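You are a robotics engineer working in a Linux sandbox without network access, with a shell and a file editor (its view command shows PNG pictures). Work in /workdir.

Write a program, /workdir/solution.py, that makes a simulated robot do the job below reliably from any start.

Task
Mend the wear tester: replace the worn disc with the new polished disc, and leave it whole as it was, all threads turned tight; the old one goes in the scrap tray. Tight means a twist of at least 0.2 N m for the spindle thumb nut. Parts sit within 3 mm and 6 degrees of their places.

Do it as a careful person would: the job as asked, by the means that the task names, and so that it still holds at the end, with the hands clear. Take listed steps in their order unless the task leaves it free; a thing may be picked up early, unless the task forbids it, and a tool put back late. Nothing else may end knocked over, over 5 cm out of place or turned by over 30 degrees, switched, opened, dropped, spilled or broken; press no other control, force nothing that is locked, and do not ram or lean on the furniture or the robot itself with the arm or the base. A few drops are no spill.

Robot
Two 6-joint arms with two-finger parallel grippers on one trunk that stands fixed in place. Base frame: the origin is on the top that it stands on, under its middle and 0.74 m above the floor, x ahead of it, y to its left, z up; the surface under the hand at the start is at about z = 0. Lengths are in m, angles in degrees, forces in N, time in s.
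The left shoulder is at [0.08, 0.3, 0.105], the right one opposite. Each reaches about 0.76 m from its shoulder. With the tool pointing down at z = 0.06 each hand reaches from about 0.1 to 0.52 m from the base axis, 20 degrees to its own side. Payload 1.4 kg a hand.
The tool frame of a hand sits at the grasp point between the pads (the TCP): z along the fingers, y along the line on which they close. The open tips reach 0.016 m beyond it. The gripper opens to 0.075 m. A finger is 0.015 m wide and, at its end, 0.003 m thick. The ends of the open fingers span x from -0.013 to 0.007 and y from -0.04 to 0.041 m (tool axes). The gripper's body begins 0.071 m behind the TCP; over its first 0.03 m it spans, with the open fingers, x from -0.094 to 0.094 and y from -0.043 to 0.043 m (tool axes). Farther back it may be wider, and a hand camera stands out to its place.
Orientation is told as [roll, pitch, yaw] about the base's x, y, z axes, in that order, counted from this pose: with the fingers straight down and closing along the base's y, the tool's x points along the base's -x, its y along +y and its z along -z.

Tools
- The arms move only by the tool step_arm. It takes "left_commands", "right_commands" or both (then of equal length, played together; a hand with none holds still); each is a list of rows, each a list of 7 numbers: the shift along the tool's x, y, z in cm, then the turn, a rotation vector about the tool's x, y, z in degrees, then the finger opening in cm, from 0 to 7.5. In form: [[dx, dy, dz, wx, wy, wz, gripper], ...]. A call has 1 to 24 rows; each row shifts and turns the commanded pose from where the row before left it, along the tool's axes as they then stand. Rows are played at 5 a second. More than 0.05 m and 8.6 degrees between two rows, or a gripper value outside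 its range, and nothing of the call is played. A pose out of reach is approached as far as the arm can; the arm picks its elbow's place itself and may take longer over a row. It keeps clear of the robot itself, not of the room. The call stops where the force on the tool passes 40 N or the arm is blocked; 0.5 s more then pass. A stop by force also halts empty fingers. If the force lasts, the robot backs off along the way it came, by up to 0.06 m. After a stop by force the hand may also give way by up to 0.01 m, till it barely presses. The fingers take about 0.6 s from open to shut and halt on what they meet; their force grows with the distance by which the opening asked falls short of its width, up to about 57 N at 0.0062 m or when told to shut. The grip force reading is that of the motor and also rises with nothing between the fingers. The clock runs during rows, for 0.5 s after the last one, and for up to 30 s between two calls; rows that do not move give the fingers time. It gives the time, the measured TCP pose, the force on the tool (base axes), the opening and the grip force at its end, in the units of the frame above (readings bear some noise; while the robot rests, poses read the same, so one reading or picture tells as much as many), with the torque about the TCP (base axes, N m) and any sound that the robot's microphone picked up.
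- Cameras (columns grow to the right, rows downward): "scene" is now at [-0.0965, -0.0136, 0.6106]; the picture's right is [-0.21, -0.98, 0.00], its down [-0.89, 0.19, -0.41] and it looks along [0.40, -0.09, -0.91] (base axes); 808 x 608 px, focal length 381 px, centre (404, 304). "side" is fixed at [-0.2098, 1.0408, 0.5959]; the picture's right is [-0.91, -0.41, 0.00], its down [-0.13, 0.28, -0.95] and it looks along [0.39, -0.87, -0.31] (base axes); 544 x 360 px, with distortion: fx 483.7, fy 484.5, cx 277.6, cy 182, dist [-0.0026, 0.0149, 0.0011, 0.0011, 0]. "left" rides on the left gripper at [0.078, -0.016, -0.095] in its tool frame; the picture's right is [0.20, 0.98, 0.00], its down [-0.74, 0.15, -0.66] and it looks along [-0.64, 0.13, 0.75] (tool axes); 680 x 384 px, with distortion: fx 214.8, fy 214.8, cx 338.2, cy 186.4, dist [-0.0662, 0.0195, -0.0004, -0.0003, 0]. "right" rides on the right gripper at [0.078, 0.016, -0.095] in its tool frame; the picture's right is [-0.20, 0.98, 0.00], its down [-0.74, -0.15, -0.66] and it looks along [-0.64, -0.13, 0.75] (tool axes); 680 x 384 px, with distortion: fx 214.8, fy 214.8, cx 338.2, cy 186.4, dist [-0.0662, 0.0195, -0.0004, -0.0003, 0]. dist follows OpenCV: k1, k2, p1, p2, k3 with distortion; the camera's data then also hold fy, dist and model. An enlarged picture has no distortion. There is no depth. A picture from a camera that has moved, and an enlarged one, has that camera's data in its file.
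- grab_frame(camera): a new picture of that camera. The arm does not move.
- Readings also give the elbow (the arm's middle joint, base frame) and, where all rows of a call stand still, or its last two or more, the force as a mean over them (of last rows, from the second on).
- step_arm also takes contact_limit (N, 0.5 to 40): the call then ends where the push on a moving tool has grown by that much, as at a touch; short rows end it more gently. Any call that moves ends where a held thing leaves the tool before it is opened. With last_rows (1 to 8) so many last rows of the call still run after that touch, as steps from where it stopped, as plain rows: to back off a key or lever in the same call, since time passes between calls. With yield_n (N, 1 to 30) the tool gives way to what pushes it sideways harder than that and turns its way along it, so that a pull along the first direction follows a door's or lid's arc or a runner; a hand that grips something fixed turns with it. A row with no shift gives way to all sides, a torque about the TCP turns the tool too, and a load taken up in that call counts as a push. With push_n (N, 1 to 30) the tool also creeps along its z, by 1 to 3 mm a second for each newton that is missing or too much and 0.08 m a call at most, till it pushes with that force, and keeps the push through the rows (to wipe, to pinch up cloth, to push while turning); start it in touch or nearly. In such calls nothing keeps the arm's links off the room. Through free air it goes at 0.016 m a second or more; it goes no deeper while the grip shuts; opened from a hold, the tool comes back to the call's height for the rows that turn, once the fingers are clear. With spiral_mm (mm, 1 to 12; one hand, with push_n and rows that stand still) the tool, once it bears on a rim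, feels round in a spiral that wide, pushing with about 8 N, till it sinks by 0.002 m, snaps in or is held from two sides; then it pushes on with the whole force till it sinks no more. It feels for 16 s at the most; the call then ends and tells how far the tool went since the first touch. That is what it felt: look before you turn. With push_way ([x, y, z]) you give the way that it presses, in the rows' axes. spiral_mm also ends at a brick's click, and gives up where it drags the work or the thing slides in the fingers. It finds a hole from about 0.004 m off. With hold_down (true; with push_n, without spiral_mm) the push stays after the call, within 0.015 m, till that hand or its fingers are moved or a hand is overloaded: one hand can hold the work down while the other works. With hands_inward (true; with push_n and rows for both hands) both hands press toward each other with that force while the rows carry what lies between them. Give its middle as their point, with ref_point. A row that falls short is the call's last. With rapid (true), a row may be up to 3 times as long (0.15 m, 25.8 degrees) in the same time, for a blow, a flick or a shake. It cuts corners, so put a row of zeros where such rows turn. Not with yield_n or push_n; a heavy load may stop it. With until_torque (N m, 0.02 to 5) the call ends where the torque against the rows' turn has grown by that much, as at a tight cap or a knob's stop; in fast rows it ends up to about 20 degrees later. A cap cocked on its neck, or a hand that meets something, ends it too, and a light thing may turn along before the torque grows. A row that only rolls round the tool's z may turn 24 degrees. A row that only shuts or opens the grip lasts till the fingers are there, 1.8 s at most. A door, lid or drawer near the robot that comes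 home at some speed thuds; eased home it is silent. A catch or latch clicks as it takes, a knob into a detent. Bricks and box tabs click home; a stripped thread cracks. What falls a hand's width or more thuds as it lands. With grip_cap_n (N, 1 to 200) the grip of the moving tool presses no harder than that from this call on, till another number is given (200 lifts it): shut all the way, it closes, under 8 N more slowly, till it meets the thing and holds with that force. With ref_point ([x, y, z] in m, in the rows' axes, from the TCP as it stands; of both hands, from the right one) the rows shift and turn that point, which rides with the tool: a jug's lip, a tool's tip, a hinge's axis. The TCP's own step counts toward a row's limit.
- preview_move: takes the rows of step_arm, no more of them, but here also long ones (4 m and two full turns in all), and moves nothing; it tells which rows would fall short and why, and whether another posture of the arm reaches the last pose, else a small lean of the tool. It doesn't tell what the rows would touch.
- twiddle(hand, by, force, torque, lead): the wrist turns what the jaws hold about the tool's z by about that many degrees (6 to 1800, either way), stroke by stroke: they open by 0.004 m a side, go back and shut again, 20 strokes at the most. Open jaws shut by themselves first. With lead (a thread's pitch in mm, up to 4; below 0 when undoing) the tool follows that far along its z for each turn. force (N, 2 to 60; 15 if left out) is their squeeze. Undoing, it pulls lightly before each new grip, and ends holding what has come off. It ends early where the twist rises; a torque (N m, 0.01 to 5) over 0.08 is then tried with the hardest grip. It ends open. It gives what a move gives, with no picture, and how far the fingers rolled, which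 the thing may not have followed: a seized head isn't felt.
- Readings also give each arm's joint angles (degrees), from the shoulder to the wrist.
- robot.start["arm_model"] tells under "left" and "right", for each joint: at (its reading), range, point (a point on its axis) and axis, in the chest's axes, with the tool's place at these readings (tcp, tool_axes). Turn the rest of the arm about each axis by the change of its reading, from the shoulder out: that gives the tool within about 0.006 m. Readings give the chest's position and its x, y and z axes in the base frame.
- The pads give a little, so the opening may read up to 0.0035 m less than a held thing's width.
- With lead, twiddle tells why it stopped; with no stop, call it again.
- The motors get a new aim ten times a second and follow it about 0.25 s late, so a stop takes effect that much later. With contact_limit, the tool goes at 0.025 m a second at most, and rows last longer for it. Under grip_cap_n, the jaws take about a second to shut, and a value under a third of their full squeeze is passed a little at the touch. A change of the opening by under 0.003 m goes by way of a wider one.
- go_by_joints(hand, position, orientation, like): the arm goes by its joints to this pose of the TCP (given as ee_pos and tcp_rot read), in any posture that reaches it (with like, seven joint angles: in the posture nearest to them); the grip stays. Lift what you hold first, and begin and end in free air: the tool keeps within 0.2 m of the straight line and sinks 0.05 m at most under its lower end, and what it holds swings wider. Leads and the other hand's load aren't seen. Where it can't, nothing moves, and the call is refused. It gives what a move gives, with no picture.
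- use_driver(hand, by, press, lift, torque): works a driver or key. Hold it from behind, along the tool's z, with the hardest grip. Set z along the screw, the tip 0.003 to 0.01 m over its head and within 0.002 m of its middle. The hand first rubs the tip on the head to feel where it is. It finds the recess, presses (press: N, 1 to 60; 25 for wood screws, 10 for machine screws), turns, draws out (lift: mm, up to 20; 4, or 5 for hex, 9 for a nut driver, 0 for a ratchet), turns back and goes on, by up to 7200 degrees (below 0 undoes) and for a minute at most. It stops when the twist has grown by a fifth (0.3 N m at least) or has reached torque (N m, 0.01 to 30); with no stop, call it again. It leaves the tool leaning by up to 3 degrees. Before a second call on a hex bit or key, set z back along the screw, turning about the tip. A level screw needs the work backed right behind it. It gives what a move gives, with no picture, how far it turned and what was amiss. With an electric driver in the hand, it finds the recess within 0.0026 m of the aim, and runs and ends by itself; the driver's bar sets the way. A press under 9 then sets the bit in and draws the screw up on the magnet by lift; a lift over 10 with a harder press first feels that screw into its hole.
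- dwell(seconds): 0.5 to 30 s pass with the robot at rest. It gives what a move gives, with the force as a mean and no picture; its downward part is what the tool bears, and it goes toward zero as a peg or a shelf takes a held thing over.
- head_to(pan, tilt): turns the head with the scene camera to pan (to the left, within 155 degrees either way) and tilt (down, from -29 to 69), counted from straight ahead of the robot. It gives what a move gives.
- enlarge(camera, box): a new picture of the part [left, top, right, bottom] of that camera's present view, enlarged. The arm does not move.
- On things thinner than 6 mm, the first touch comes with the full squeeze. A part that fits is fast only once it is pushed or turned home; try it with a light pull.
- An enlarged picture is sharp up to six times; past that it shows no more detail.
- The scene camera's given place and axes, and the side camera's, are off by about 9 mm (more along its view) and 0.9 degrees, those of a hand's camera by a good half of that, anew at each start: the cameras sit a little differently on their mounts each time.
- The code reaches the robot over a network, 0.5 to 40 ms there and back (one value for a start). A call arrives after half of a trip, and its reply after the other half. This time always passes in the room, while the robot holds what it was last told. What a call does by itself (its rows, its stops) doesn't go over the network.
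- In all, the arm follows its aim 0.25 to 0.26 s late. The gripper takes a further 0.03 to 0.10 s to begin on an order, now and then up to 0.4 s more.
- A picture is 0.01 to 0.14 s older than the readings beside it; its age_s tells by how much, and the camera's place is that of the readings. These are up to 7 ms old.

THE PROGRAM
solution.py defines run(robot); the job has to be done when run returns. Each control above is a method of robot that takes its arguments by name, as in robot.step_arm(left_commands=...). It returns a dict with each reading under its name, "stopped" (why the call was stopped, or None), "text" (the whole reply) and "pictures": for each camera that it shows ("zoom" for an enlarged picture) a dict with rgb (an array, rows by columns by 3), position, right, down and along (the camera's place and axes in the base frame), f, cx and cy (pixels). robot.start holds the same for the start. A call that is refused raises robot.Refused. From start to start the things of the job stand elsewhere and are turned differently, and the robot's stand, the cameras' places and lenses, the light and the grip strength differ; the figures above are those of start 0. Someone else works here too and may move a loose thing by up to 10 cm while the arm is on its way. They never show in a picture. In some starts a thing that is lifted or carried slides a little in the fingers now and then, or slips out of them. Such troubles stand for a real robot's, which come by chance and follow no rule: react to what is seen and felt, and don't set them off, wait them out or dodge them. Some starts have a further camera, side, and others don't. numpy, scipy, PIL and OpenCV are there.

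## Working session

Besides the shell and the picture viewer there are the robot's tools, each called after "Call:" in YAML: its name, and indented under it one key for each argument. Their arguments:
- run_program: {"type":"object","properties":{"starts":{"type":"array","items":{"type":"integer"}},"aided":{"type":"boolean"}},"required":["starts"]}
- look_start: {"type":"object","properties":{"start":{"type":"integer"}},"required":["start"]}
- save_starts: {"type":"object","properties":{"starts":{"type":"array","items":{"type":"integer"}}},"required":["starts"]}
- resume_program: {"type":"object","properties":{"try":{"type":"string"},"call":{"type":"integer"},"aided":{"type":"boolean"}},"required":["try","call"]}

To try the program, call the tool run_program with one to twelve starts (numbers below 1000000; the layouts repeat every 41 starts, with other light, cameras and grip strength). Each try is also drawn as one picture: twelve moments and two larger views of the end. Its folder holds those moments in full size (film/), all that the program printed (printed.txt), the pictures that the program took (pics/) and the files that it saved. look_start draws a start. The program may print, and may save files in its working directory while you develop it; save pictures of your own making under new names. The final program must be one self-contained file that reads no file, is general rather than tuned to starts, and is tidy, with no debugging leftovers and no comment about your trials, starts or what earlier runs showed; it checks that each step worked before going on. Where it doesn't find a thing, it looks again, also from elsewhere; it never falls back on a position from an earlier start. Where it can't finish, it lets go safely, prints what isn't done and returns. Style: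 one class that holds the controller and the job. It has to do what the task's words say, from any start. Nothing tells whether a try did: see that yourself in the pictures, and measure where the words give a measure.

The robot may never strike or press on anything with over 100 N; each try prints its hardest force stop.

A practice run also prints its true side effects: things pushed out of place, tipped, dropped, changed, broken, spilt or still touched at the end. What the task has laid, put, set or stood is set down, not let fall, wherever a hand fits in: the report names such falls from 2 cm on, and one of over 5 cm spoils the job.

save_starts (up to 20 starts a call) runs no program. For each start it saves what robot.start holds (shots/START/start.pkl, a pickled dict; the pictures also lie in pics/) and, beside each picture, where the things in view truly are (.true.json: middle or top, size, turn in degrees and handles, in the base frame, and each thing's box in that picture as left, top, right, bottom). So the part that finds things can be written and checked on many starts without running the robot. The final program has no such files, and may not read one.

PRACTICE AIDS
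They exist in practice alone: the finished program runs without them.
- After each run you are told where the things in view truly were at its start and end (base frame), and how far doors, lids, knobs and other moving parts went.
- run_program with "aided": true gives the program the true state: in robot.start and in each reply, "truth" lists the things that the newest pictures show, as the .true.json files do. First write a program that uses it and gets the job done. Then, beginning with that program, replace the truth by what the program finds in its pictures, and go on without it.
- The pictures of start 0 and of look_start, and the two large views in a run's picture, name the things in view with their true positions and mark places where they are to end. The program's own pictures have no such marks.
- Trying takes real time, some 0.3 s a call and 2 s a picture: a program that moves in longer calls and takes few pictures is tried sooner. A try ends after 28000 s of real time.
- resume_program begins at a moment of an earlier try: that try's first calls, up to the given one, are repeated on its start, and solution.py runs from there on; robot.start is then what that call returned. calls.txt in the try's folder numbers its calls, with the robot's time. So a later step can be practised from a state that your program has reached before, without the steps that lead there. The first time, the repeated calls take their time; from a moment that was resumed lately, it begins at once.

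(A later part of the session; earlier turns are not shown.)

```bash
cd /workdir/dev; cat p4_things.py p5_arms.py p6_table.py
```

```text
@lru_cache
def finger_solids(gap):
    """Both fingers in the tool frame, with the outline that the hand's own camera sees."""
    tip_in, tip_out, tip_far = (6.9, 0, 16), (6.85, 3.16, 14.2), (-5.75, 0, 15.8)
    bend, shoulder, root_far = (7.2, 7.6, -11.6), (7.2, 23.5, -49.6), (-49.4, 0, -44.5)
    middle = (-25.6, 0, -11.6)
    solids = []
    for side in (-1, 1):
        def place(*points):
            return [(x, side * (gap / MM / 2 + y), z) for x, y, z in points]
        solids += [solid(place(tip_in, tip_out, tip_far, bend, middle, (7.2, 0, -11.6), (-20, 7.6, -11.6)), DARK,
                         [place(tip_out, bend), place(tip_in, tip_far), place(tip_far, middle)]),
                   solid(place(bend, middle, (7.2, 0, -11.6), shoulder, root_far, (7.2, 0, -62), (7.2, 26, -62),
                               (-60, 0, -62), (-60, 22, -62)), DARK,
                         [place(bend, (7.2, 21.1, -43.9)), place(middle, (-42.3, 0, -34.6))])]
    return solids


GRIPPER_BODY = [block(-94, 8, -46, 46, -86, -56, DARK, edges=False), cylinder(32, -165, -86, DARK, -44, edges='')]
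CAMERA_BODY = [block(8, 98, -40, 40, -125, -72, DARK, edges=False)]
BACKDROP = [block(-2000, 2000, -2000, 2000, 300, 320, PALE, edges=False),
            block(-400, -380, -2000, 2000, -2000, 300, PALE, edges=False)]
TABLE = ([block(-2000, 2000, -2000, 2000, -20, 0, GREEN, edges=False)], np.eye(4))
POLE = (np.zeros(3), 0.6 * UP, 0.05)
FINGERTIP = np.array([1, 0, 16]) * MM
WIDE_OPEN, FINGER_ROOM = 75 * MM, 10 * MM
MOST_LAG = np.array([15 * MM] * 3 + [4 * DEG] * 3)


@lru_cache
def hand_cloud(gap):
    return np.vstack([surface_points(finger_solids(gap), 8 * MM), surface_points(GRIPPER_BODY + CAMERA_BODY, 0.02)])


def thing(solids, outline, height, colour, symmetry, width=0, tips=0, leans=()):
    """A thing with its origin on its foot. outline: (x0, x1, y0, y1) from above; symmetry: the turn
    that leaves it the same (0 if round). A part is gripped across its width with the fingertips
    at the height tips, the tool leaning by one of leans (the best first)."""
    return NS(solids=solids, outline=np.array(outline) * MM, height=height * MM, colour=colour,
              symmetry=symmetry, width=width * MM, tips=tips * MM, leans=leans)


def round_part(solids, radius, height, colour, tips, leans):
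    return thing(solids, (-radius, radius) * 2, height, colour, 0, 2 * radius, tips, leans)


def bore(radius, z):
    return solid([], METAL, rings=[(0, 0, z, radius)])


# The tester's frame: origin on the table under the spindle, x along the bridge toward the pin.
THINGS = {
    'tester': thing([block(-99.7, 119.7, -67, 56.7, 4.5, 44, WHITE, 4, 1.8),
                     solid([], DARK, rings=[(0, 0, 45.9, 38.5)], wire=1.9),
                     solid([], STRIPE, [[(-60, -66.8, 35.6), (80, -66.8, 35.6)]], wire=1.0),
                     cylinder(10.8, 44, 93, DARK, -72, 'foot side'), cylinder(10.8, 44, 93, DARK, 88, 'foot side'),
                     cylinder(4, 93, 109, METAL, -72, ''), cylinder(6, 93, 109, METAL, 88, ''),
                     cylinder(20, 44, 58, METAL, edges=''), cylinder(4, 58, 86, METAL, edges='')],
                    (-100, 120, -67, 57), 44, WHITE, 360),
    'stand': thing([block(-42, 42, -42, 42, 2.4, 4.5, DARK, 2, 0.7), cylinder(20, 4.5, 16, DARK, edges='')],
                   (-42, 42, -42, 42), 16, DARK, 90),
    'tray': thing([block(-60, 60, -60, 60, 0, 27.5, RED, 1.5, 0.8)], (-60, 60, -60, 60), 28, RED, 90),
    'weight': round_part([cylinder(24, 0, 24, YELLOW, bevel=0.8)], 24, 24, YELLOW, 3, (20, 25, 30, 35)),
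    'pin': thing([cone(4.9, 5, 0.8, 0, METAL), cylinder(4.9, 5, 58.6, METAL, edges=''), hexagon(21, 58.6, 69.8, DARK),
                  cylinder(3.9, 69.8, 100, METAL, edges='side'), cone(3.9, 100, 2.75, 102, METAL)],
                 (-12, 12, -12, 12), 102, DARK, 60, 21, 54, (20, 25, 30, 15, 35)),
    'bridge': thing([block(-94, 94, -14, 14, 0.3, 11.8, RED, 7), cylinder(10.7, 11.8, 24, BRASS, 15, 'foot side')],
                    (-94, 94, -14, 14), 24, RED, 360, 28, 1.5, (0, 5, 10)),
    'nut': round_part([cylinder(13.3, 0, 15, BRASS)], 13.3, 15, BRASS, 3, (0,)),
    'washer': round_part([cylinder(14, 0, 8, BLUE, bevel=0.6)], 14, 8, BLUE, 0.8, (0, 5, 10)),
    'worn disc': round_part([cylinder(29, 0, 8, BROWN, bevel=0.8, outline_only=True)], 29, 8, BROWN, -2,
                            (10, 17, 24, 30, 3)),
    'new disc': round_part([cylinder(29, 0.6, 8.2, METAL, bevel=0.8), bore(4.4, 8)], 29, 8, PALE, -3,
                           (8, 15, 0, 22, 30)),
}

# (part, what it sits on): x and z of its seat, and the height at which it comes free (mm).
SEATS = {('weight', 'pin'): (0, 70, 102), ('pin', 'bridge'): (15, -27, 24), ('bridge', 'tester'): (8, 93, 109),
         ('nut', 'tester'): (0, 74, 86), ('washer', 'tester'): (0, 66, 86), ('worn disc', 'tester'): (0, 58, 86),
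         ('new disc', 'tester'): (0, 58, 86), ('new disc', 'stand'): (0, 16, 24), ('worn disc', 'tray'): (0, 4, 28)}
AS_FOUND = {'weight': 'pin', 'pin': 'bridge', 'bridge': 'tester', 'nut': 'tester', 'washer': 'tester',
            'worn disc': 'tester', 'new disc': 'stand'}
STEPS = [('weight', 'table'), ('bridge', 'table'), ('nut', 'table'), ('washer', 'table'), ('worn disc', 'tray'),
         ('new disc', 'tester'), ('washer', 'tester'), ('nut', 'tester'), ('bridge', 'tester'), ('weight', 'pin')]
# The pin stays in the bridge's bush. How far its tip is under the bridge, by what bears the bridge:
PIN_DROP = {'tester': 27 * MM, 'table': 0.0, 'hand': 34.6 * MM}


def seat(name, support):
    x, z, _ = SEATS[name, support]
    return shift(x * MM, 0, z * MM)


def engagement(name, support):
    """How far a part has to rise to come free of its support."""
    _, z, free = SEATS.get((name, support), (0, 0, 0))
    return (free - z) * MM


def grip_on(part, lean, tips):
    """The tool's pose in a part's frame, heading along its x, the lowest fingertip at the height tips."""
    T = turn(y=-lean) @ FINGERS_DOWN
    return at(T, (tips + 6 * MM * np.sin(abs(lean) * DEG)) * UP - T[:3, :3] @ FINGERTIP)


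def centred(grip, part):
    """A part's pose in the tool frame once the fingers have pushed it to their middle and squared it."""
    X = grip @ shift(z=carry(inv(grip), [0, 0, 0])[2])
    X = motion([0, 0, 0, *np.cross(X[:3, 2], unit(X[:3, 2] * (1, 0, 1)))]) @ at(X, 0)
    if part.symmetry:
        X = X @ turn(z=-wrap(np.arctan2(-X[1, 0], X[1, 1]) / -DEG, min(part.symmetry, 180)))
    height = carry(inv(grip), [0, 0, 0])[2]
    return at(X, carry(grip, height * UP) * (1, 0, 1)) @ shift(z=-height)

# ---------------------------------------------------------------- the arms

def arm_geometry(model, chest):
    """Link lengths and joint limits from the robot's own description of an arm."""
    points, angles = np.array(model['point']) + chest, model['at']
    tool_z = np.array(model['tool_axes'][2])
    tcp = np.array(model['tcp']) + chest
    upper, fore = points[3] - points[1], points[4] - points[3]
    drop = (points[5] - points[4]) @ tool_z
    return NS(base=points[0] * (1, 1, 0), shoulder=(np.hypot(*(points[1] - points[0])[:2]), points[1][2]),
              upper=np.linalg.norm(upper), fore=np.linalg.norm(fore), drop=drop,
              wrist=np.array(model['tool_axes']) @ (points[4] + drop * tool_z - tcp) * (1, 0, 1),
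              crook=angles[1] + angles[3] - np.arctan2(np.hypot(*fore[:2]), fore[2]) / DEG,
              limits=np.array(model['range'])[[1, 3, 4]], roll=model['range'][6][1])


def posture(arm, T):
    """For a tool pose: the least room to a joint's end (degrees), the wrist's roll and the joints' places."""
    wrist = carry(T, arm.wrist)
    bearing = np.arctan2(*(wrist - arm.base)[1::-1])
    plane = turn(z=bearing / DEG)
    pitch, lean, roll = Rotation.from_matrix((inv(plane) @ T @ FINGERS_DOWN)[:3, :3]).as_euler('YXZ')
    outward = plane[:3, 0]
    shoulder = arm.base + arm.shoulder[0] * outward + arm.shoulder[1] * UP
    knuckle = wrist + arm.drop * (np.sin(pitch) * outward + np.cos(pitch) * UP)
    reach = np.linalg.norm(knuckle - shoulder)
    if not abs(arm.upper - arm.fore) + 0.02 < reach < arm.upper + arm.fore - 0.004:
        return NS(room=-90.0, roll=roll / DEG, joints=np.array([shoulder, shoulder, knuckle, wrist]))
    slope = np.arctan2((knuckle - shoulder) @ outward, (knuckle - shoulder) @ UP)
    upper = slope - np.arccos((arm.upper ** 2 + reach ** 2 - arm.fore ** 2) / (2 * arm.upper * reach))
    fore = slope + np.arccos((arm.fore ** 2 + reach ** 2 - arm.upper ** 2) / (2 * arm.fore * reach))
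    angles = np.array([upper / DEG, (fore - upper) / DEG + arm.crook, 180 + (pitch - fore) / DEG - arm.crook])
    room = min(*(angles - arm.limits[:, 0]), *(arm.limits[:, 1] - angles),
               80 - abs(lean) / DEG, arm.roll - abs(roll) / DEG)
    elbow = shoulder + arm.upper * (np.sin(upper) * outward + np.cos(upper) * UP)
    return NS(room=room, roll=roll / DEG, joints=np.array([shoulder, elbow, knuckle, wrist]))


def nominal_mount(hand):
    """The hand camera's pose in the tool frame, as built."""
    s = 1 if hand == 'right' else -1
    T = shift(0.078, 0.016 * s, -0.095)
    axes = [[-0.2048 * s, 0.9788, 0], [-0.7394, -0.1543 * s, -0.6554], [-0.6414, -0.1346 * s, 0.7553]]
    T[:3, :3] = Rotation.from_matrix(np.transpose(axes)).as_matrix()
    return T


def polar(arm, T):
    """A tool pose as bearing, radius and height about the arm's base, then pitch, side lean and roll."""
    x, y, z = T[:3, 3] - arm.base
    bearing = np.arctan2(y, x) / DEG
    angles = Rotation.from_matrix((turn(z=-bearing) @ T @ FINGERS_DOWN)[:3, :3]).as_euler('YXZ', degrees=True)
    return np.r_[bearing, np.hypot(x, y), z, angles]


def from_polar(arm, q):
    return (shift(*arm.base) @ turn(z=q[0]) @ shift(q[1], 0, q[2]) @ turn(y=q[3]) @ turn(x=q[4]) @ turn(z=q[5])
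            @ FINGERS_DOWN)


# ---------------------------------------------------------------- the table seen from above

CELL = 4 * MM
GRID = np.stack(np.meshgrid(np.arange(-0.2, 0.8, CELL), np.arange(-0.9, 0.8, CELL), [0.0], indexing='ij'), -1)[:, :, 0]


def cell_values(field, points):
    index = np.clip(((points[..., :2] - GRID[0, 0, :2]) / CELL).round().astype(int), 0, np.array(field.shape) - 1)
    return field[index[..., 0], index[..., 1]]


def likeness(colours, colour):
    """1 for this colour in brighter or dimmer light, toward 0 for others."""
    ratio = np.log((colours + 20.0) / (np.array(colour) + 20.0))
    light = ratio.mean(-1)
    tolerance = 0.085 if colour == GREEN else 0.13 + 0.15 * np.ptp(np.log(colour))
    return np.exp(-np.sum((ratio - light[..., None]) ** 2, -1) / tolerance ** 2 - (light / 0.7) ** 2)


def outline_mask(view, clouds):
    """The pixels covered by the convex hulls of these point clouds."""
    mask = np.zeros(view.size[::-1], np.uint8)
    for cloud in clouds:
        cloud = cloud[(cloud - view.pose[:3, 3]) @ view.pose[:3, 2] > 0.01]
        if len(cloud):
            pixels = np.clip(project(view, cloud), -3000, 3000).round().astype(np.int32)
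            cv2.fillConvexPoly(mask, cv2.convexHull(pixels), 1)
    return mask


def top_view(view, hidden, height):
    """The colours on a level plane, cell by cell, balanced on the table's green, and which are in sight."""
    pixels = project(view, GRID + height * UP)
    colours = sample(view.rgb, pixels)
    seen = in_picture(view, pixels) & (sample(hidden, pixels) == 0) & ((GRID - view.pose[:3, 3]) @ view.pose[:3, 2] > 0.05)
    near = seen & (np.abs(GRID[..., 0] - 0.2) < 0.2) & (np.abs(GRID[..., 1] + 0.1) < 0.4)
    return colours * (GREEN / np.median(colours[near], axis=0)), seen


def likely_places(view, hidden, thing, count):
    """Poses on the table where something of this thing's colour and outline stands free."""
    colours, seen = top_view(view, hidden, thing.height / 2)
    bare = likeness(colours, GREEN)
    inside = np.where(seen, (likeness(colours, thing.colour) + 1 - bare) / 2, 0.35).astype(np.float32)
    around = np.where(seen, bare, 0.5).astype(np.float32)
    centre, half = thing.outline.reshape(2, 2).mean(1), np.ptp(thing.outline.reshape(2, 2), axis=1) / 2
    rim = 4 * MM + min(thing.height, 0.05) / 3
    n = int((np.linalg.norm(half) + 2 * rim + 0.02) / CELL)
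    offsets = np.stack(np.meshgrid(*[np.arange(-n, n + 1) * CELL] * 2, indexing='ij'), -1)
    yaws, scores = np.arange(0, min(thing.symmetry, 180) or 1, 7.5), []
    for yaw in yaws:
        local = offsets @ turn(z=yaw)[:2, :2]
        out = (np.abs(local) - half).max(-1) if thing.symmetry else np.linalg.norm(local, axis=-1) - half[0]
        core, ring = (out < 0).astype(np.float32), ((out > rim) & (out < rim + 14 * MM)).astype(np.float32)
        scores.append(cv2.filter2D(inside, -1, core / core.sum()) * cv2.filter2D(around, -1, ring / ring.sum()) ** 0.7)
    score = np.max(scores, 0)
    peaks = np.argwhere((score == maximum_filter(score, 11)) & (score > max(0.3, 0.7 * score.max())))
    places = []
    for i, j in sorted(peaks, key=lambda peak: -score[tuple(peak)])[:count]:
        yaw = yaws[np.argmax([s[i, j] for s in scores])]
        places += [shift(*GRID[i, j]) @ turn(z=yaw + flip) @ shift(*-centre)
                   for flip in ((0, 180) if thing.symmetry == 360 else (0,))]
    return places


def zoom_box(view, points, most=5.0):
    """A box of the picture's own shape around these points."""
    pixels = np.clip(project(view, points), 0, view.size)
    scale = np.clip((np.ptp(pixels, axis=0) / view.size).max(), 1 / most, 1.0)
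    corner = np.clip((pixels.min(0) + pixels.max(0) - scale * view.size) / 2, 0, (1 - scale) * view.size)
    return [int(round(v)) for v in (*corner, *(corner + scale * view.size))]


def padded(points, margin):
    return np.vstack([points + sign * margin * axis for axis in np.eye(3) for sign in (-1, 1)])
```

```bash
cd /workdir/dev; cat p7_job.py
```

```text
# ---------------------------------------------------------------- the job

class WearTesterRepair:
    """Strips the tester, swaps its disc and builds it up again.

    Poses are kept in the base frame as the scene camera sees it. Each hand's readings are corrected
    by what its own camera shows. A step that goes wrong raises RuntimeError and is tried again.
    """

    def __init__(self, robot):
        self.robot = robot
        self.right, self.left = self.hands = [self.make_hand(name) for name in ('right', 'left')]
        self.scene_error = np.eye(4)
        self.places = {name: (support, seat(name, support)) for name, support in AS_FOUND.items()}
        self.table = np.zeros(GRID.shape[:2])
        self.stray = np.ones(GRID.shape[:2])
        self.note(robot.start)
        for hand in self.hands:
            hand.aim = hand.read
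            hand.home = hand.read

    def make_hand(self, name):
        start = self.robot.start
        return NS(name=name, arm=arm_geometry(start['arm_model'][name], np.array(start['chest position'])),
                  lens=start['pictures'][name], mount=nominal_mount(name), calibrated=False, offset=np.zeros(3), skew=np.eye(4),
                  errors={}, trim=np.zeros(6), opening=WIDE_OPEN, holds=None)

    # ------------------------------------------------------------ readings and moves

    def note(self, reply):
        for hand in self.hands:
            if hand.name + '_ee_pos' in reply:
                hand.read = shift(*reply[hand.name + '_ee_pos'])
                hand.read[:3, :3] = Rotation.from_euler('xyz', reply[hand.name + '_tcp_rot'], degrees=True).as_matrix()
                hand.read = hand.read @ FINGERS_DOWN
                hand.gap = reply[hand.name + '_finger_gap']
        return reply

    def skew_at(self, hand, T):
        plane = turn(z=polar(hand.arm, T)[0])
        return plane @ hand.skew @ inv(plane)

    def pose(self, hand):
        """Where the tool truly is."""
        return at(self.skew_at(hand, hand.read) @ hand.read, hand.read[:3, 3] + hand.offset)

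    def as_read(self, hand, T):
        """What the readings say when the tool truly is at T."""
        T = at(T, T[:3, 3] - hand.offset)
        return at(inv(self.skew_at(hand, T)) @ T, T[:3, 3])

    def learn_pose(self, hand, T, near):
        """Notes that the tool truly is at T; the readings' error is remembered for the thing nearby."""
        plane = turn(z=polar(hand.arm, hand.read)[0])
        hand.offset = T[:3, 3] - hand.read[:3, 3]
        hand.skew = at(inv(plane) @ T @ inv(hand.read) @ plane, 0)
        hand.errors[near] = hand.offset, hand.skew

    def play(self, hand, rows, **options):
        """Plays rows; after a stop the robot's aim is where the tool stands."""
        for first in range(0, len(rows), 24):
            reply = self.note(self.robot.step_arm(**{hand.name + '_commands': rows[first:first + 24]}, **options))
            if reply['stopped'] or any('out of reach' in key for key in reply):
                hand.aim, hand.trim = hand.read, np.zeros(6)
                return False
        return True

    def drive(self, hand, goals, pace=8 * MM, rest=1, **options):
        """Moves through the goal poses by at most pace a row; tells whether the move ran to its end."""
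        rows = []
        for goal in goals:
            goal = nudged(self.as_read(hand, goal), hand.trim)
            d = difference(goal, hand.aim)
            count = int(max(np.linalg.norm(d[:3]) / pace, np.linalg.norm(d[3:]) / min(pace * 6, 7 * DEG))) + 1
            poses = [blend(hand.aim, goal, k / count) for k in range(count + 1)]
            for A, B in zip(poses, poses[1:]):
                step = inv(A) @ B
                rows.append([*step[:3, 3] * 100, *rotvec(step) / DEG, hand.opening * 100])
            hand.aim = goal
        rows += [[0] * 6 + [hand.opening * 100]] * rest
        ended = self.play(hand, [[float(v) for v in row] for row in rows], **options)
        self.check_hold(hand)
        return ended

    def move(self, hand, goals, pace=8 * MM):
        if not self.drive(hand, goals, pace):
            raise RuntimeError(f'the {hand.name} arm was stopped on its way')

    def descend(self, hand, goal, tolerance=1 * MM, tries=3):
        """Comes down on the goal and takes up the joints' lag, with a hop if need be."""
        for attempt in range(tries):
            hand.trim = np.clip(difference(hand.aim, hand.read), -MOST_LAG, MOST_LAG)
            self.move(hand, [raised(goal, 10 * MM)] * (attempt > 1) + [goal], 6 * MM)
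            miss = difference(goal, self.pose(hand))
            if np.linalg.norm(miss * (1, 1, 0.7, 0.06, 0.06, 0.06)) < tolerance:
                break
        return miss

    def set_fingers(self, hand, opening):
        hand.opening = min(opening, WIDE_OPEN)
        self.drive(hand, [], rest=3)

    def check_hold(self, hand):
        if hand.holds and hand.gap < THINGS[hand.holds].width - 6 * MM:
            name, hand.holds = hand.holds, None
            self.places[name] = ('lost', self.where(name))
            raise RuntimeError(f'the {name} slipped out of the fingers')

    # ------------------------------------------------------------ what is where

    def root(self, name):
        """The thing that stands on the table and bears this one (or a hand, or 'lost')."""
        support = self.places.get(name, ('lost',))[0]
        return name if support == 'table' else self.root(support) if support in THINGS else support

    def where(self, name):
        support, local = self.places[name]
        if support in THINGS:
            return self.where(support) @ local
        holder = [hand for hand in self.hands if hand.name == support]
        return self.pose(holder[0]) @ local if holder else local

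    def bodies(self, root):
        return [(THINGS[name].solids, self.where(name)) for name in self.places if self.root(name) == root]

    def standing(self, but=None):
        """All bodies on the table, but those of one root."""
        return [body for name, (support, _) in self.places.items() if support == 'table' and name != but
                for body in self.bodies(name)]

    def assign(self, name, support, local):
        self.places[name] = (support, local)
        if name == 'bridge' and self.places['pin'][0] == 'bridge':
            pin = self.places['pin'][1]
            self.places['pin'] = ('bridge', shift(SEATS['pin', 'bridge'][0] * MM, 0, -PIN_DROP.get(support, PIN_DROP['hand']))
                                  @ turn(z=yaw_of(pin)))

    def extent(self, name):
        """How far a part, with what it bears and what goes through it, reaches below and above its foot."""
        bodies = [(THINGS[name].solids, np.eye(4))]
        bodies += [(THINGS[other].solids, local) for other, (support, local) in self.places.items() if support == name]
        heights = corners_of(bodies)[:, 2]
        return max(-heights.min(), 0.0), max(heights.max(), engagement(name, self.places[name][0]))

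    def gripper(self, hand):
        return finger_solids(hand.gap) + GRIPPER_BODY, self.pose(hand)

    def links(self, hand, read):
        """The arm as segments with their radii."""
        joints = [hand.arm.base, *posture(hand.arm, read).joints]
        return list(zip(joints, joints[1:], (0.05, 0.055, 0.05, 0.045)))

    # ------------------------------------------------------------ looking

    def picture(self, camera, box=None):
        if box is None:
            return self.robot.grab_frame(camera=camera)['pictures'][camera]
        return self.robot.enlarge(camera=camera, box=box)['pictures']['zoom']

    def scene_view(self, box=None):
        view = make_view(self.picture('scene', box))
        view.pose = self.scene_error @ view.pose
        return view

    def hand_view(self, hand, points=None):
        """A picture by the hand's camera, enlarged on these points."""
        lens = make_view(hand.lens, self.pose(hand) @ hand.mount)
        return make_view(self.picture(hand.name, None if points is None else zoom_box(lens, points)), lens.pose)

    def fit(self, view, bodies, others, pivot, sigma, search, spacing=2.5 * MM):
        return fit_shapes([view], bodies, others, pivot, np.array(sigma), search, spacing)

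    def calibrate(self, hand):
        """Finds how the camera sits on the hand from the outline of the open fingers."""
        fingers = self.gripper(hand)
        outline = np.vstack([line for solid in fingers[0] for line in solid.lines])
        view = self.hand_view(hand, padded(carry(fingers[1], outline), 8 * MM))
        found = self.fit(view, [(fingers[0] + BACKDROP, fingers[1])], [], fingers[1], [0.004] * 3 + [0.006] * 3,
                         0.012, 1.5 * MM)
        if found.share > 0.6:
            hand.mount = inv(fingers[1]) @ inv(found.motion) @ fingers[1] @ hand.mount
            hand.calibrated = True

    def hidden(self, view, but=None):
        """Pixels of a view where the robot or a known thing hides the table."""
        clouds = [corners_of([([solid], T)]) for solids, T in self.standing(but) for solid in solids if len(solid.corners)]
        clouds = [padded(cloud, 12 * MM) for cloud in clouds] + [padded(np.array([POLE[0], 0.3 * UP]), 1.4 * POLE[2])]
        for hand in self.hands:
            solids, T = self.gripper(hand)
            clouds += [padded(corners_of([([solid], T)]), 5 * MM) for solid in solids]
            if np.linalg.norm(view.pose[:3, 3] - T[:3, 3]) > 0.15:
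                clouds += [padded(np.array([a, b]), 1.2 * radius) for a, b, radius in self.links(hand, hand.read)]
                clouds += [corners_of([(CAMERA_BODY, T)] + self.bodies(hand.name))]
        return outline_mask(view, clouds)

    def survey(self, hand=None):
        """Notes where the table is bare and where things other than the job's stand."""
        view = self.hand_view(hand) if hand else self.scene_view()
        colours, seen = top_view(view, self.hidden(view), 0.0)
        if hand:
            seen &= np.linalg.norm((GRID - self.pose(hand)[:3, 3])[..., :2], axis=-1) < 0.1
        bare = cv2.medianBlur(likeness(colours, GREEN).astype(np.float32), 3) > 0.3
        self.table[seen] = np.where(bare, 1, -1)[seen]
        self.map_strays()

    def map_strays(self):
        stray = cv2.morphologyEx((self.table < 0).astype(np.uint8), cv2.MORPH_OPEN, np.ones((5, 5))) > 0
        self.stray = (distance_transform_edt(~stray) - distance_transform_edt(stray)) * CELL

    def spot(self, name, hand=None):
        """Looks for a thing anywhere on the table, with the scene camera or a hand's."""
        wide = self.hand_view(hand) if hand else self.scene_view()
        others = self.standing(name) + [self.gripper(each) for each in self.hands]
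        self.places[name] = ('table', np.eye(4))
        shape = [(solids, T) for solids, T in self.bodies(name)]
        best = NS(merit=0.0)
        for T in likely_places(wide, self.hidden(wide, name), THINGS[name], 4):
            bodies = [(solids, T @ local) for solids, local in shape]
            found = self.fit(wide, bodies + [TABLE], others, T, [0.02, 0.02, 0.008, 0.01, 0.01, 0.12], 0.02)
            if found.merit > best.merit and abs(found.d[2]) < 0.035:
                best = NS(merit=found.merit, pose=found.motion @ T)
        if best.merit:
            bodies = [(solids, best.pose @ local) for solids, local in shape]
            points = padded(corners_of(bodies), 0.025)
            view = self.hand_view(hand, points) if hand else self.scene_view(zoom_box(wide, points))
            found = self.fit(view, bodies + [TABLE], others, best.pose, [0.01] * 3 + [0.02, 0.02, 0.05], 0.01)
            if found.share > 0.55 and found.count > 25:
                T = found.motion @ best.pose
                if name == 'tester' and not hand:
                    self.scene_error = upright(T, 0) @ inv(T) @ self.scene_error
                else:
                    T = at(T, back_project(view, project(view, T[:3, 3]), 0.0)[0])
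                self.places[name] = ('table', upright(T, 0))
                self.table[sample(self.hidden(wide), project(wide, GRID)) > sample(self.hidden(wide, name), project(wide, GRID))] = 0
                self.map_strays()
                return True
        del self.places[name]
        return False

    def find(self, name):
        """Looks for a thing; where it doesn't show, with the arms elsewhere and by the right hand's camera."""
        if self.spot(name):
            return
        for bearing in (45, 0, -50, 80):
            self.look_out(self.right, bearing)
            self.survey()
            if self.spot(name) or self.spot(name, self.right):
                return
        raise RuntimeError(f'the {name} is nowhere to be seen')

    def look_out(self, hand, bearing):
        self.travel(hand, from_polar(hand.arm, [bearing, 0.2, 0.21, -20, 0, 0]))

    def look_at(self, hand, name, rough=False):
        """Corrects the hand's pose, and the place of a thing on the table, by the hand's camera."""
        root = self.root(name)
        bodies, T = self.bodies(root), self.where(root)
        view = self.hand_view(hand, padded(corners_of(bodies), 0.03 if rough else 0.008))
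        others = self.standing(root) + [self.gripper(hand)] + self.bodies(hand.name)
        large = not THINGS[root].width
        sigma = [0.003, 0.003, 0.002, 0.012, 0.012, 0.02]
        if rough:
            sigma = [0.01] * 3 + [0.05] * 3 if large else [0.01, 0.01, 0.004, 0.02, 0.02, 0.06]
        found = self.fit(view, bodies + [TABLE], others, raised(T, THINGS[root].height), sigma,
                         0.028 if rough else 0.006, 2.5 * MM if large else 1.2 * MM)
        if found.share < 0.5 or found.count < 25:
            return False
        seen = found.motion @ T
        if root != 'tester':
            T = upright(seen, T[2, 3])
            self.places[root] = ('table', T)
        self.learn_pose(hand, T @ inv(seen) @ self.pose(hand), root)
        if name == 'pin' != root and not rough:
            self.look_at_part(hand, name)
        return True

    def look_at_part(self, hand, name):
        """Corrects how a part sits on its support."""
        T, support = self.where(name), self.places[name][0]
        bodies = [(THINGS[name].solids, T)]
        view = self.hand_view(hand, padded(corners_of(bodies), 0.008))
        others = [body for body in self.standing() if body[0] is not THINGS[name].solids]
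        others += [self.gripper(hand), TABLE] + self.bodies(hand.name)
        found = self.fit(view, bodies, others, raised(T, engagement(name, support) - 0.012),
                         [0.001, 0.001, 0.001, 0.03, 0.03, 0.2], 0.005, 1.2 * MM)
        if found.share > 0.45 and found.count > 20:
            self.places[name] = (support, inv(self.where(support)) @ found.motion @ T)

    def look_at_load(self, hand):
        """Corrects how the held part sits in the fingers."""
        name = hand.holds
        T = self.where(name)
        bodies = [(THINGS[name].solids, T)]
        others = [body for body in self.bodies(hand.name) if body[0] is not THINGS[name].solids]
        view = self.hand_view(hand, padded(corners_of(bodies), 0.008))
        pivot = self.pose(hand)
        found = self.fit(view, bodies, others + self.standing() + [self.gripper(hand), TABLE], pivot,
                         [0.002, 0.0007, 0.002, 0.01, 0.04, 0.01], 0.005, 1.2 * MM)
        if found.share > 0.45 and found.count > 20:
            self.places[name] = (hand.name, inv(pivot) @ found.motion @ T)

    # ------------------------------------------------------------ planning

    def room(self, hand, T):
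        return posture(hand.arm, self.as_read(hand, T)).room

    def reachable(self, hand, T):
        """T, leaning outward as far as it takes to be within reach."""
        q = polar(hand.arm, T)
        choices = (from_polar(hand.arm, q - (0, 0, 0, lean, 0, 0)) for lean in np.arange(0, 45, 1.5))
        return next((choice for choice in choices if self.room(hand, choice) > 3.5), T)

    def clearance(self, hand, T, cloud, bodies):
        """The room between a cloud that rides on the tool and known things or the robot, and stray things."""
        points = carry(T, cloud)
        links = self.links(hand, self.as_read(hand, T))[:2]
        links += [link for other in self.hands if other is not hand for link in self.links(other, other.read)]
        gaps = [distance_to_segment(points, a, b).min() - radius for a, b, radius in links + [POLE]]
        return min(distance_to_bodies(points, bodies).min(), points[:, 2].min(), *gaps), cell_values(self.stray, points).min()

    def obstacles(self, hand, but=None):
        bodies = [(THINGS[name].solids, self.where(name)) for name in self.places
                  if name != but and self.root(name) in THINGS]
        return bodies + [self.gripper(other) for other in self.hands if other is not hand]

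    def best_stance(self, hand, name, place, grip, spins, rise):
        """The best of the turns about a part's axis for the tool to work there and rise: (merit, tool pose)."""
        cloud = hand_cloud(min(THINGS[name].width + 2 * FINGER_ROOM, WIDE_OPEN))
        cloud, bodies = cloud[cloud[:, 2] < -12 * MM], self.obstacles(hand, name)
        best = (-np.inf, None)
        for spin in spins:
            T = place @ turn(z=spin) @ grip
            room = min(self.room(hand, T), self.room(hand, raised(T, rise)))
            merit = 0.3 * min(room, 12) - (polar(hand.arm, T)[5] / 80) ** 2
            if merit + 5 > best[0]:
                known, stray = self.clearance(hand, T, cloud, bodies)
                merit += 0.2 * min(known, 20 * MM) / MM + min(stray, 0.02) / 0.02 - 20 * (room < 1 or known < 3 * MM)
                best = max(best, (merit, T), key=lambda stance: stance[0])
        return best

    def spins(self, name, support):
        """The turns about its axis that a part may have on a support."""
        return np.arange(0, 360, THINGS[name].symmetry if THINGS[name].symmetry and support == 'tester' else 10)

    def plan_grasp(self, name, target, hands):
        """The hand, and the tool's pose on a part, that suit both where it lies and where it is to go."""
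        part, support, plans = THINGS[name], self.places[name][0], []
        tips = part.tips if support in THINGS else max(part.tips, 0.8 * MM)
        place = upright(self.where(name), self.where(name)[2, 3])
        for hand in hands:
            for rank, lean in enumerate(part.leans):
                for flip in (0, 180) if part.symmetry == 360 else (0,):
                    grip = turn(z=flip) @ grip_on(part, lean, tips)
                    if name == 'bridge':  # the pin has to rise between the gripper's body and its camera
                        grip = shift(SEATS['pin', 'bridge'][0] * MM) @ turn(z=flip) @ shift(0.02 + 0.09 * np.tan(lean * DEG)) @ grip_on(part, lean, tips)
                    merit, T = self.best_stance(hand, name, place, grip, np.arange(0, 360, part.symmetry or 10),
                                                engagement(name, support) + 0.008)
                    if target != 'table':
                        merit = min(merit, self.stance_on(hand, name, target, grip)[0])
                    plans.append((merit - 0.15 * rank - 0.5 * (hand is self.left), hand, inv(self.where(name)) @ T))
        return max(plans, key=lambda plan: plan[0])

    def stance_on(self, hand, name, target, grip):
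        return self.best_stance(hand, name, self.where(target) @ seat(name, target), grip, self.spins(name, target),
                                engagement(name, target) + 0.008)

    def parking(self, hand, name, grip):
        """A tool pose that sets the held part down on bare table, clear of everything."""
        part = THINGS[name]
        taken = (self.table < 1) | (distance_to_bodies((GRID + 0.005 * UP).reshape(-1, 3), self.standing())
                                    .reshape(self.table.shape) < 0.005)
        free = distance_transform_edt(~taken) * CELL
        spine = np.outer(np.linspace(-1, 1, 7), (part.outline[1] - part.outline[3], 0, 0))
        heading = yaw_of(grip @ FINGERS_DOWN)
        spots = []
        for bearing in np.arange(-110, 111, 5):
            for radius in np.arange(0.19, 0.39, 0.015):
                for roll in (0, -30, 30, -60, 60) if part.symmetry == 360 else (0,):
                    place = shift(*hand.arm.base) @ turn(z=bearing) @ shift(radius) @ turn(z=roll - heading)
                    margin = cell_values(free, carry(place, spine)).min() - part.outline[3]
                    far = np.linalg.norm(place[:2, 3] - self.where('tester')[:2, 3])
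                    spots.append((min(margin, 0.055) / 0.012 - far / 0.25 - abs(radius - 0.27) / 0.15 - abs(roll) / 150,
                                  margin, place))
        spots = sorted((spot for spot in spots if spot[1] > 0.012), key=lambda spot: -spot[0])[:25]
        stances = [(merit + stance[0], stance[1]) for merit, _, place in spots for stance in
                   [self.best_stance(hand, name, place, grip, [0] if part.symmetry else (0, -30, 30), 0.03)]]
        if not stances:
            raise RuntimeError(f'there is no free place for the {name}')
        return max(stances, key=lambda stance: stance[0])[1]

    def travel(self, hand, goal):
        """Goes to a pose in free air by the lowest and shortest way that is clear."""
        cloud = hand_cloud(round(max(hand.gap, hand.opening), 2))
        if hand.holds:
            cloud = np.vstack([cloud] + [carry(inv(self.pose(hand)) @ T, surface_points(solids, 0.012))
                                         for solids, T in self.bodies(hand.name)])
        bodies = self.obstacles(hand)
        start, end = polar(hand.arm, self.pose(hand)), polar(hand.arm, goal)
        best = (-np.inf, None)
        for inward in (0.0, 0.05, 0.1, 0.16):
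            for lift in (0.0, 0.03, 0.06, 0.1, 0.15):
                height = min(max(start[2], end[2]) + lift, max(start[2], end[2], 0.25))
                radius = max(max(start[1], end[1]) - inward, 0.18)
                corners = [start, np.r_[start[:2], height, start[3:]], np.r_[start[0], min(start[1], radius), height, start[3:]],
                           np.r_[end[0], min(end[1], radius), height, end[3:]], np.r_[end[:2], height, end[3:]], end]
                cost = lift / 0.1 + inward / 0.1
                if 12 - cost < best[0]:
                    continue
                path = [self.reachable(hand, from_polar(hand.arm, a + (b - a) * k / n)) for a, b in zip(corners, corners[1:])
                        for n in [int(np.ceil(np.linalg.norm((b - a) / (6, 0.025, 0.025, 6, 6, 6))))] for k in range(1, n + 1)]
                gaps = np.array([self.clearance(hand, T, cloud, bodies) for T in path or [goal]])
                ends = np.minimum(gaps[0], gaps[-1])
                known, stray = np.minimum(gaps.min(0) - np.minimum(ends, (0.025, 0.015)), 0)
                merit = 12 + known / (2 * MM) + stray / 0.015 - cost
                best = max(best, (merit, path or [goal]), key=lambda way: way[0])
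        hand.trim = hand.trim * 0
        self.move(hand, best[1], 0.03)

    # ------------------------------------------------------------ handling parts

    def hover_over(self, hand, name, goal):
        """Brings the tool to a pose over a thing and makes sure that the thing is there."""
        root = self.root(name)
        hand.offset, hand.skew = hand.errors.get(root, (hand.offset, hand.skew))
        self.travel(hand, self.reachable(hand, goal))
        if not self.look_at(hand, name, rough=True):
            self.places[root] = ('lost', self.where(root))
            raise RuntimeError(f'the {root} is not where it was')

    def pick(self, hand, name, grasp):
        part, support = THINGS[name], self.places[name][0]
        tips = carry(grasp, FINGERTIP)[2]
        hand.opening = min(part.width + 2 * FINGER_ROOM, WIDE_OPEN)
        self.hover_over(hand, name, raised(self.where(name) @ grasp, self.extent(name)[1] - tips + 0.025))
        self.descend(hand, self.reachable(hand, raised(self.where(name) @ grasp, min(part.height - tips + 0.006, 0.022))), tries=1)
        self.look_at(hand, name)
        self.descend(hand, self.where(name) @ grasp, 1.2 * MM)
        self.set_fingers(hand, 0.0)
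        if abs(hand.gap - part.width + 0.5 * MM) > 4 * MM:
            raise RuntimeError(f'the fingers did not close on the {name}')
        grip = inv(self.pose(hand)) @ self.where(name)
        if (name, support) == ('nut', 'tester'):
            self.unscrew(hand)
        self.assign(name, hand.name, centred(grip, part))
        hand.holds = name
        clear = raised(self.pose(hand), engagement(name, support) + 0.008)
        self.move(hand, [clear, self.reachable(hand, raised(clear, 0.018 + self.extent(name)[0]))], 6 * MM)
        self.look_at_load(hand)

    def unscrew(self, hand):
        reply = self.note(self.robot.twiddle(hand=hand.name, by=-1800, force=30, lead=-1.25))
        hand.aim, hand.trim = hand.read, np.zeros(6)

    def screw(self, hand):
        reply = self.note(self.robot.twiddle(hand=hand.name, by=1800, force=30, lead=1.25, torque=0.35))
        hand.aim, hand.trim = hand.read, np.zeros(6)

    def touch_down(self, hand, goal, force=6):
        """Lowers the load until it bears on something; gives its height over the goal."""
        self.drive(hand, [raised(goal, -0.006 - force * MM)], 3 * MM, contact_limit=force)
        return self.pose(hand)[2, 3] - goal[2, 3]

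    def release(self, hand, support, local):
        name, hand.holds = hand.holds, None
        self.assign(name, support, local)
        self.set_fingers(hand, THINGS[name].width + 2 * FINGER_ROOM)
        rise = self.where(name)[2, 3] + self.extent(name)[1] + 0.02 - carry(self.pose(hand), FINGERTIP)[2]
        self.move(hand, [self.reachable(hand, raised(self.pose(hand), rise * k / 3)) for k in (1, 2, 3)], 0.012)

    def set_down(self, hand):
        name = hand.holds
        self.survey()
        goal = self.parking(hand, name, inv(self.places[name][1]))
        drop = self.extent(name)[0]
        self.travel(hand, self.reachable(hand, raised(goal, drop + 0.04)))
        self.descend(hand, raised(goal, drop + 0.012), tries=1)
        self.touch_down(hand, goal)
        self.learn_pose(hand, raised(self.pose(hand), -self.where(name)[2, 3]), name)
        self.release(hand, 'table', upright(self.where(name), 0))

    def put_on(self, hand, target):
        name = hand.holds
        depth = engagement(name, target)
        T = self.stance_on(hand, name, target, inv(self.places[name][1]))[1]
        local = inv(self.where(target)) @ T @ self.places[name][1]

        def goal(height=0.0):
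            return self.where(target) @ raised(local, height) @ inv(self.places[name][1])

        self.hover_over(hand, target, goal(depth + 0.028 + self.extent(name)[0] / 2))
        self.look_at_load(hand)
        self.descend(hand, self.reachable(hand, goal(depth + 0.012)), tries=1)
        self.look_at(hand, target)
        self.descend(hand, goal(depth + 0.002))
        high = self.touch_down(hand, goal(), 14)
        if name == 'nut':
            self.screw(hand)
        elif high > 3 * MM:
            raise RuntimeError(f'the {name} did not go home')
        self.release(hand, target, local)

    def transfer(self, name, target):
        merit, hand, T = self.plan_grasp(name, target, self.hands if name == 'worn disc' else [self.right])
        for other in self.hands:
            if other is not hand and other is self.right:
                self.look_out(other, -20)
            elif other is not hand and np.linalg.norm(other.read[:3, 3] - other.home[:3, 3]) > 0.05:
                self.travel(other, other.home)
        if not hand.calibrated:
            self.calibrate(hand)
        self.pick(hand, name, T)
        if target == 'table':
            self.set_down(hand)
        else:
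            self.put_on(hand, target)

    def prepare(self):
        self.survey()
        self.calibrate(self.right)
        for name in ('tester', 'tray', 'stand'):
            self.find(name)
        self.look_out(self.right, polar(self.right.arm, self.where('tester'))[0])
        self.look_at(self.right, 'tester', rough=True)
        self.survey()

    def run(self, steps=STEPS):
        if 'stand' not in self.places:
            self.prepare()
        for name, target in steps:
            self.transfer(name, target)


def run(robot):
    WearTesterRepair(robot).run()
```

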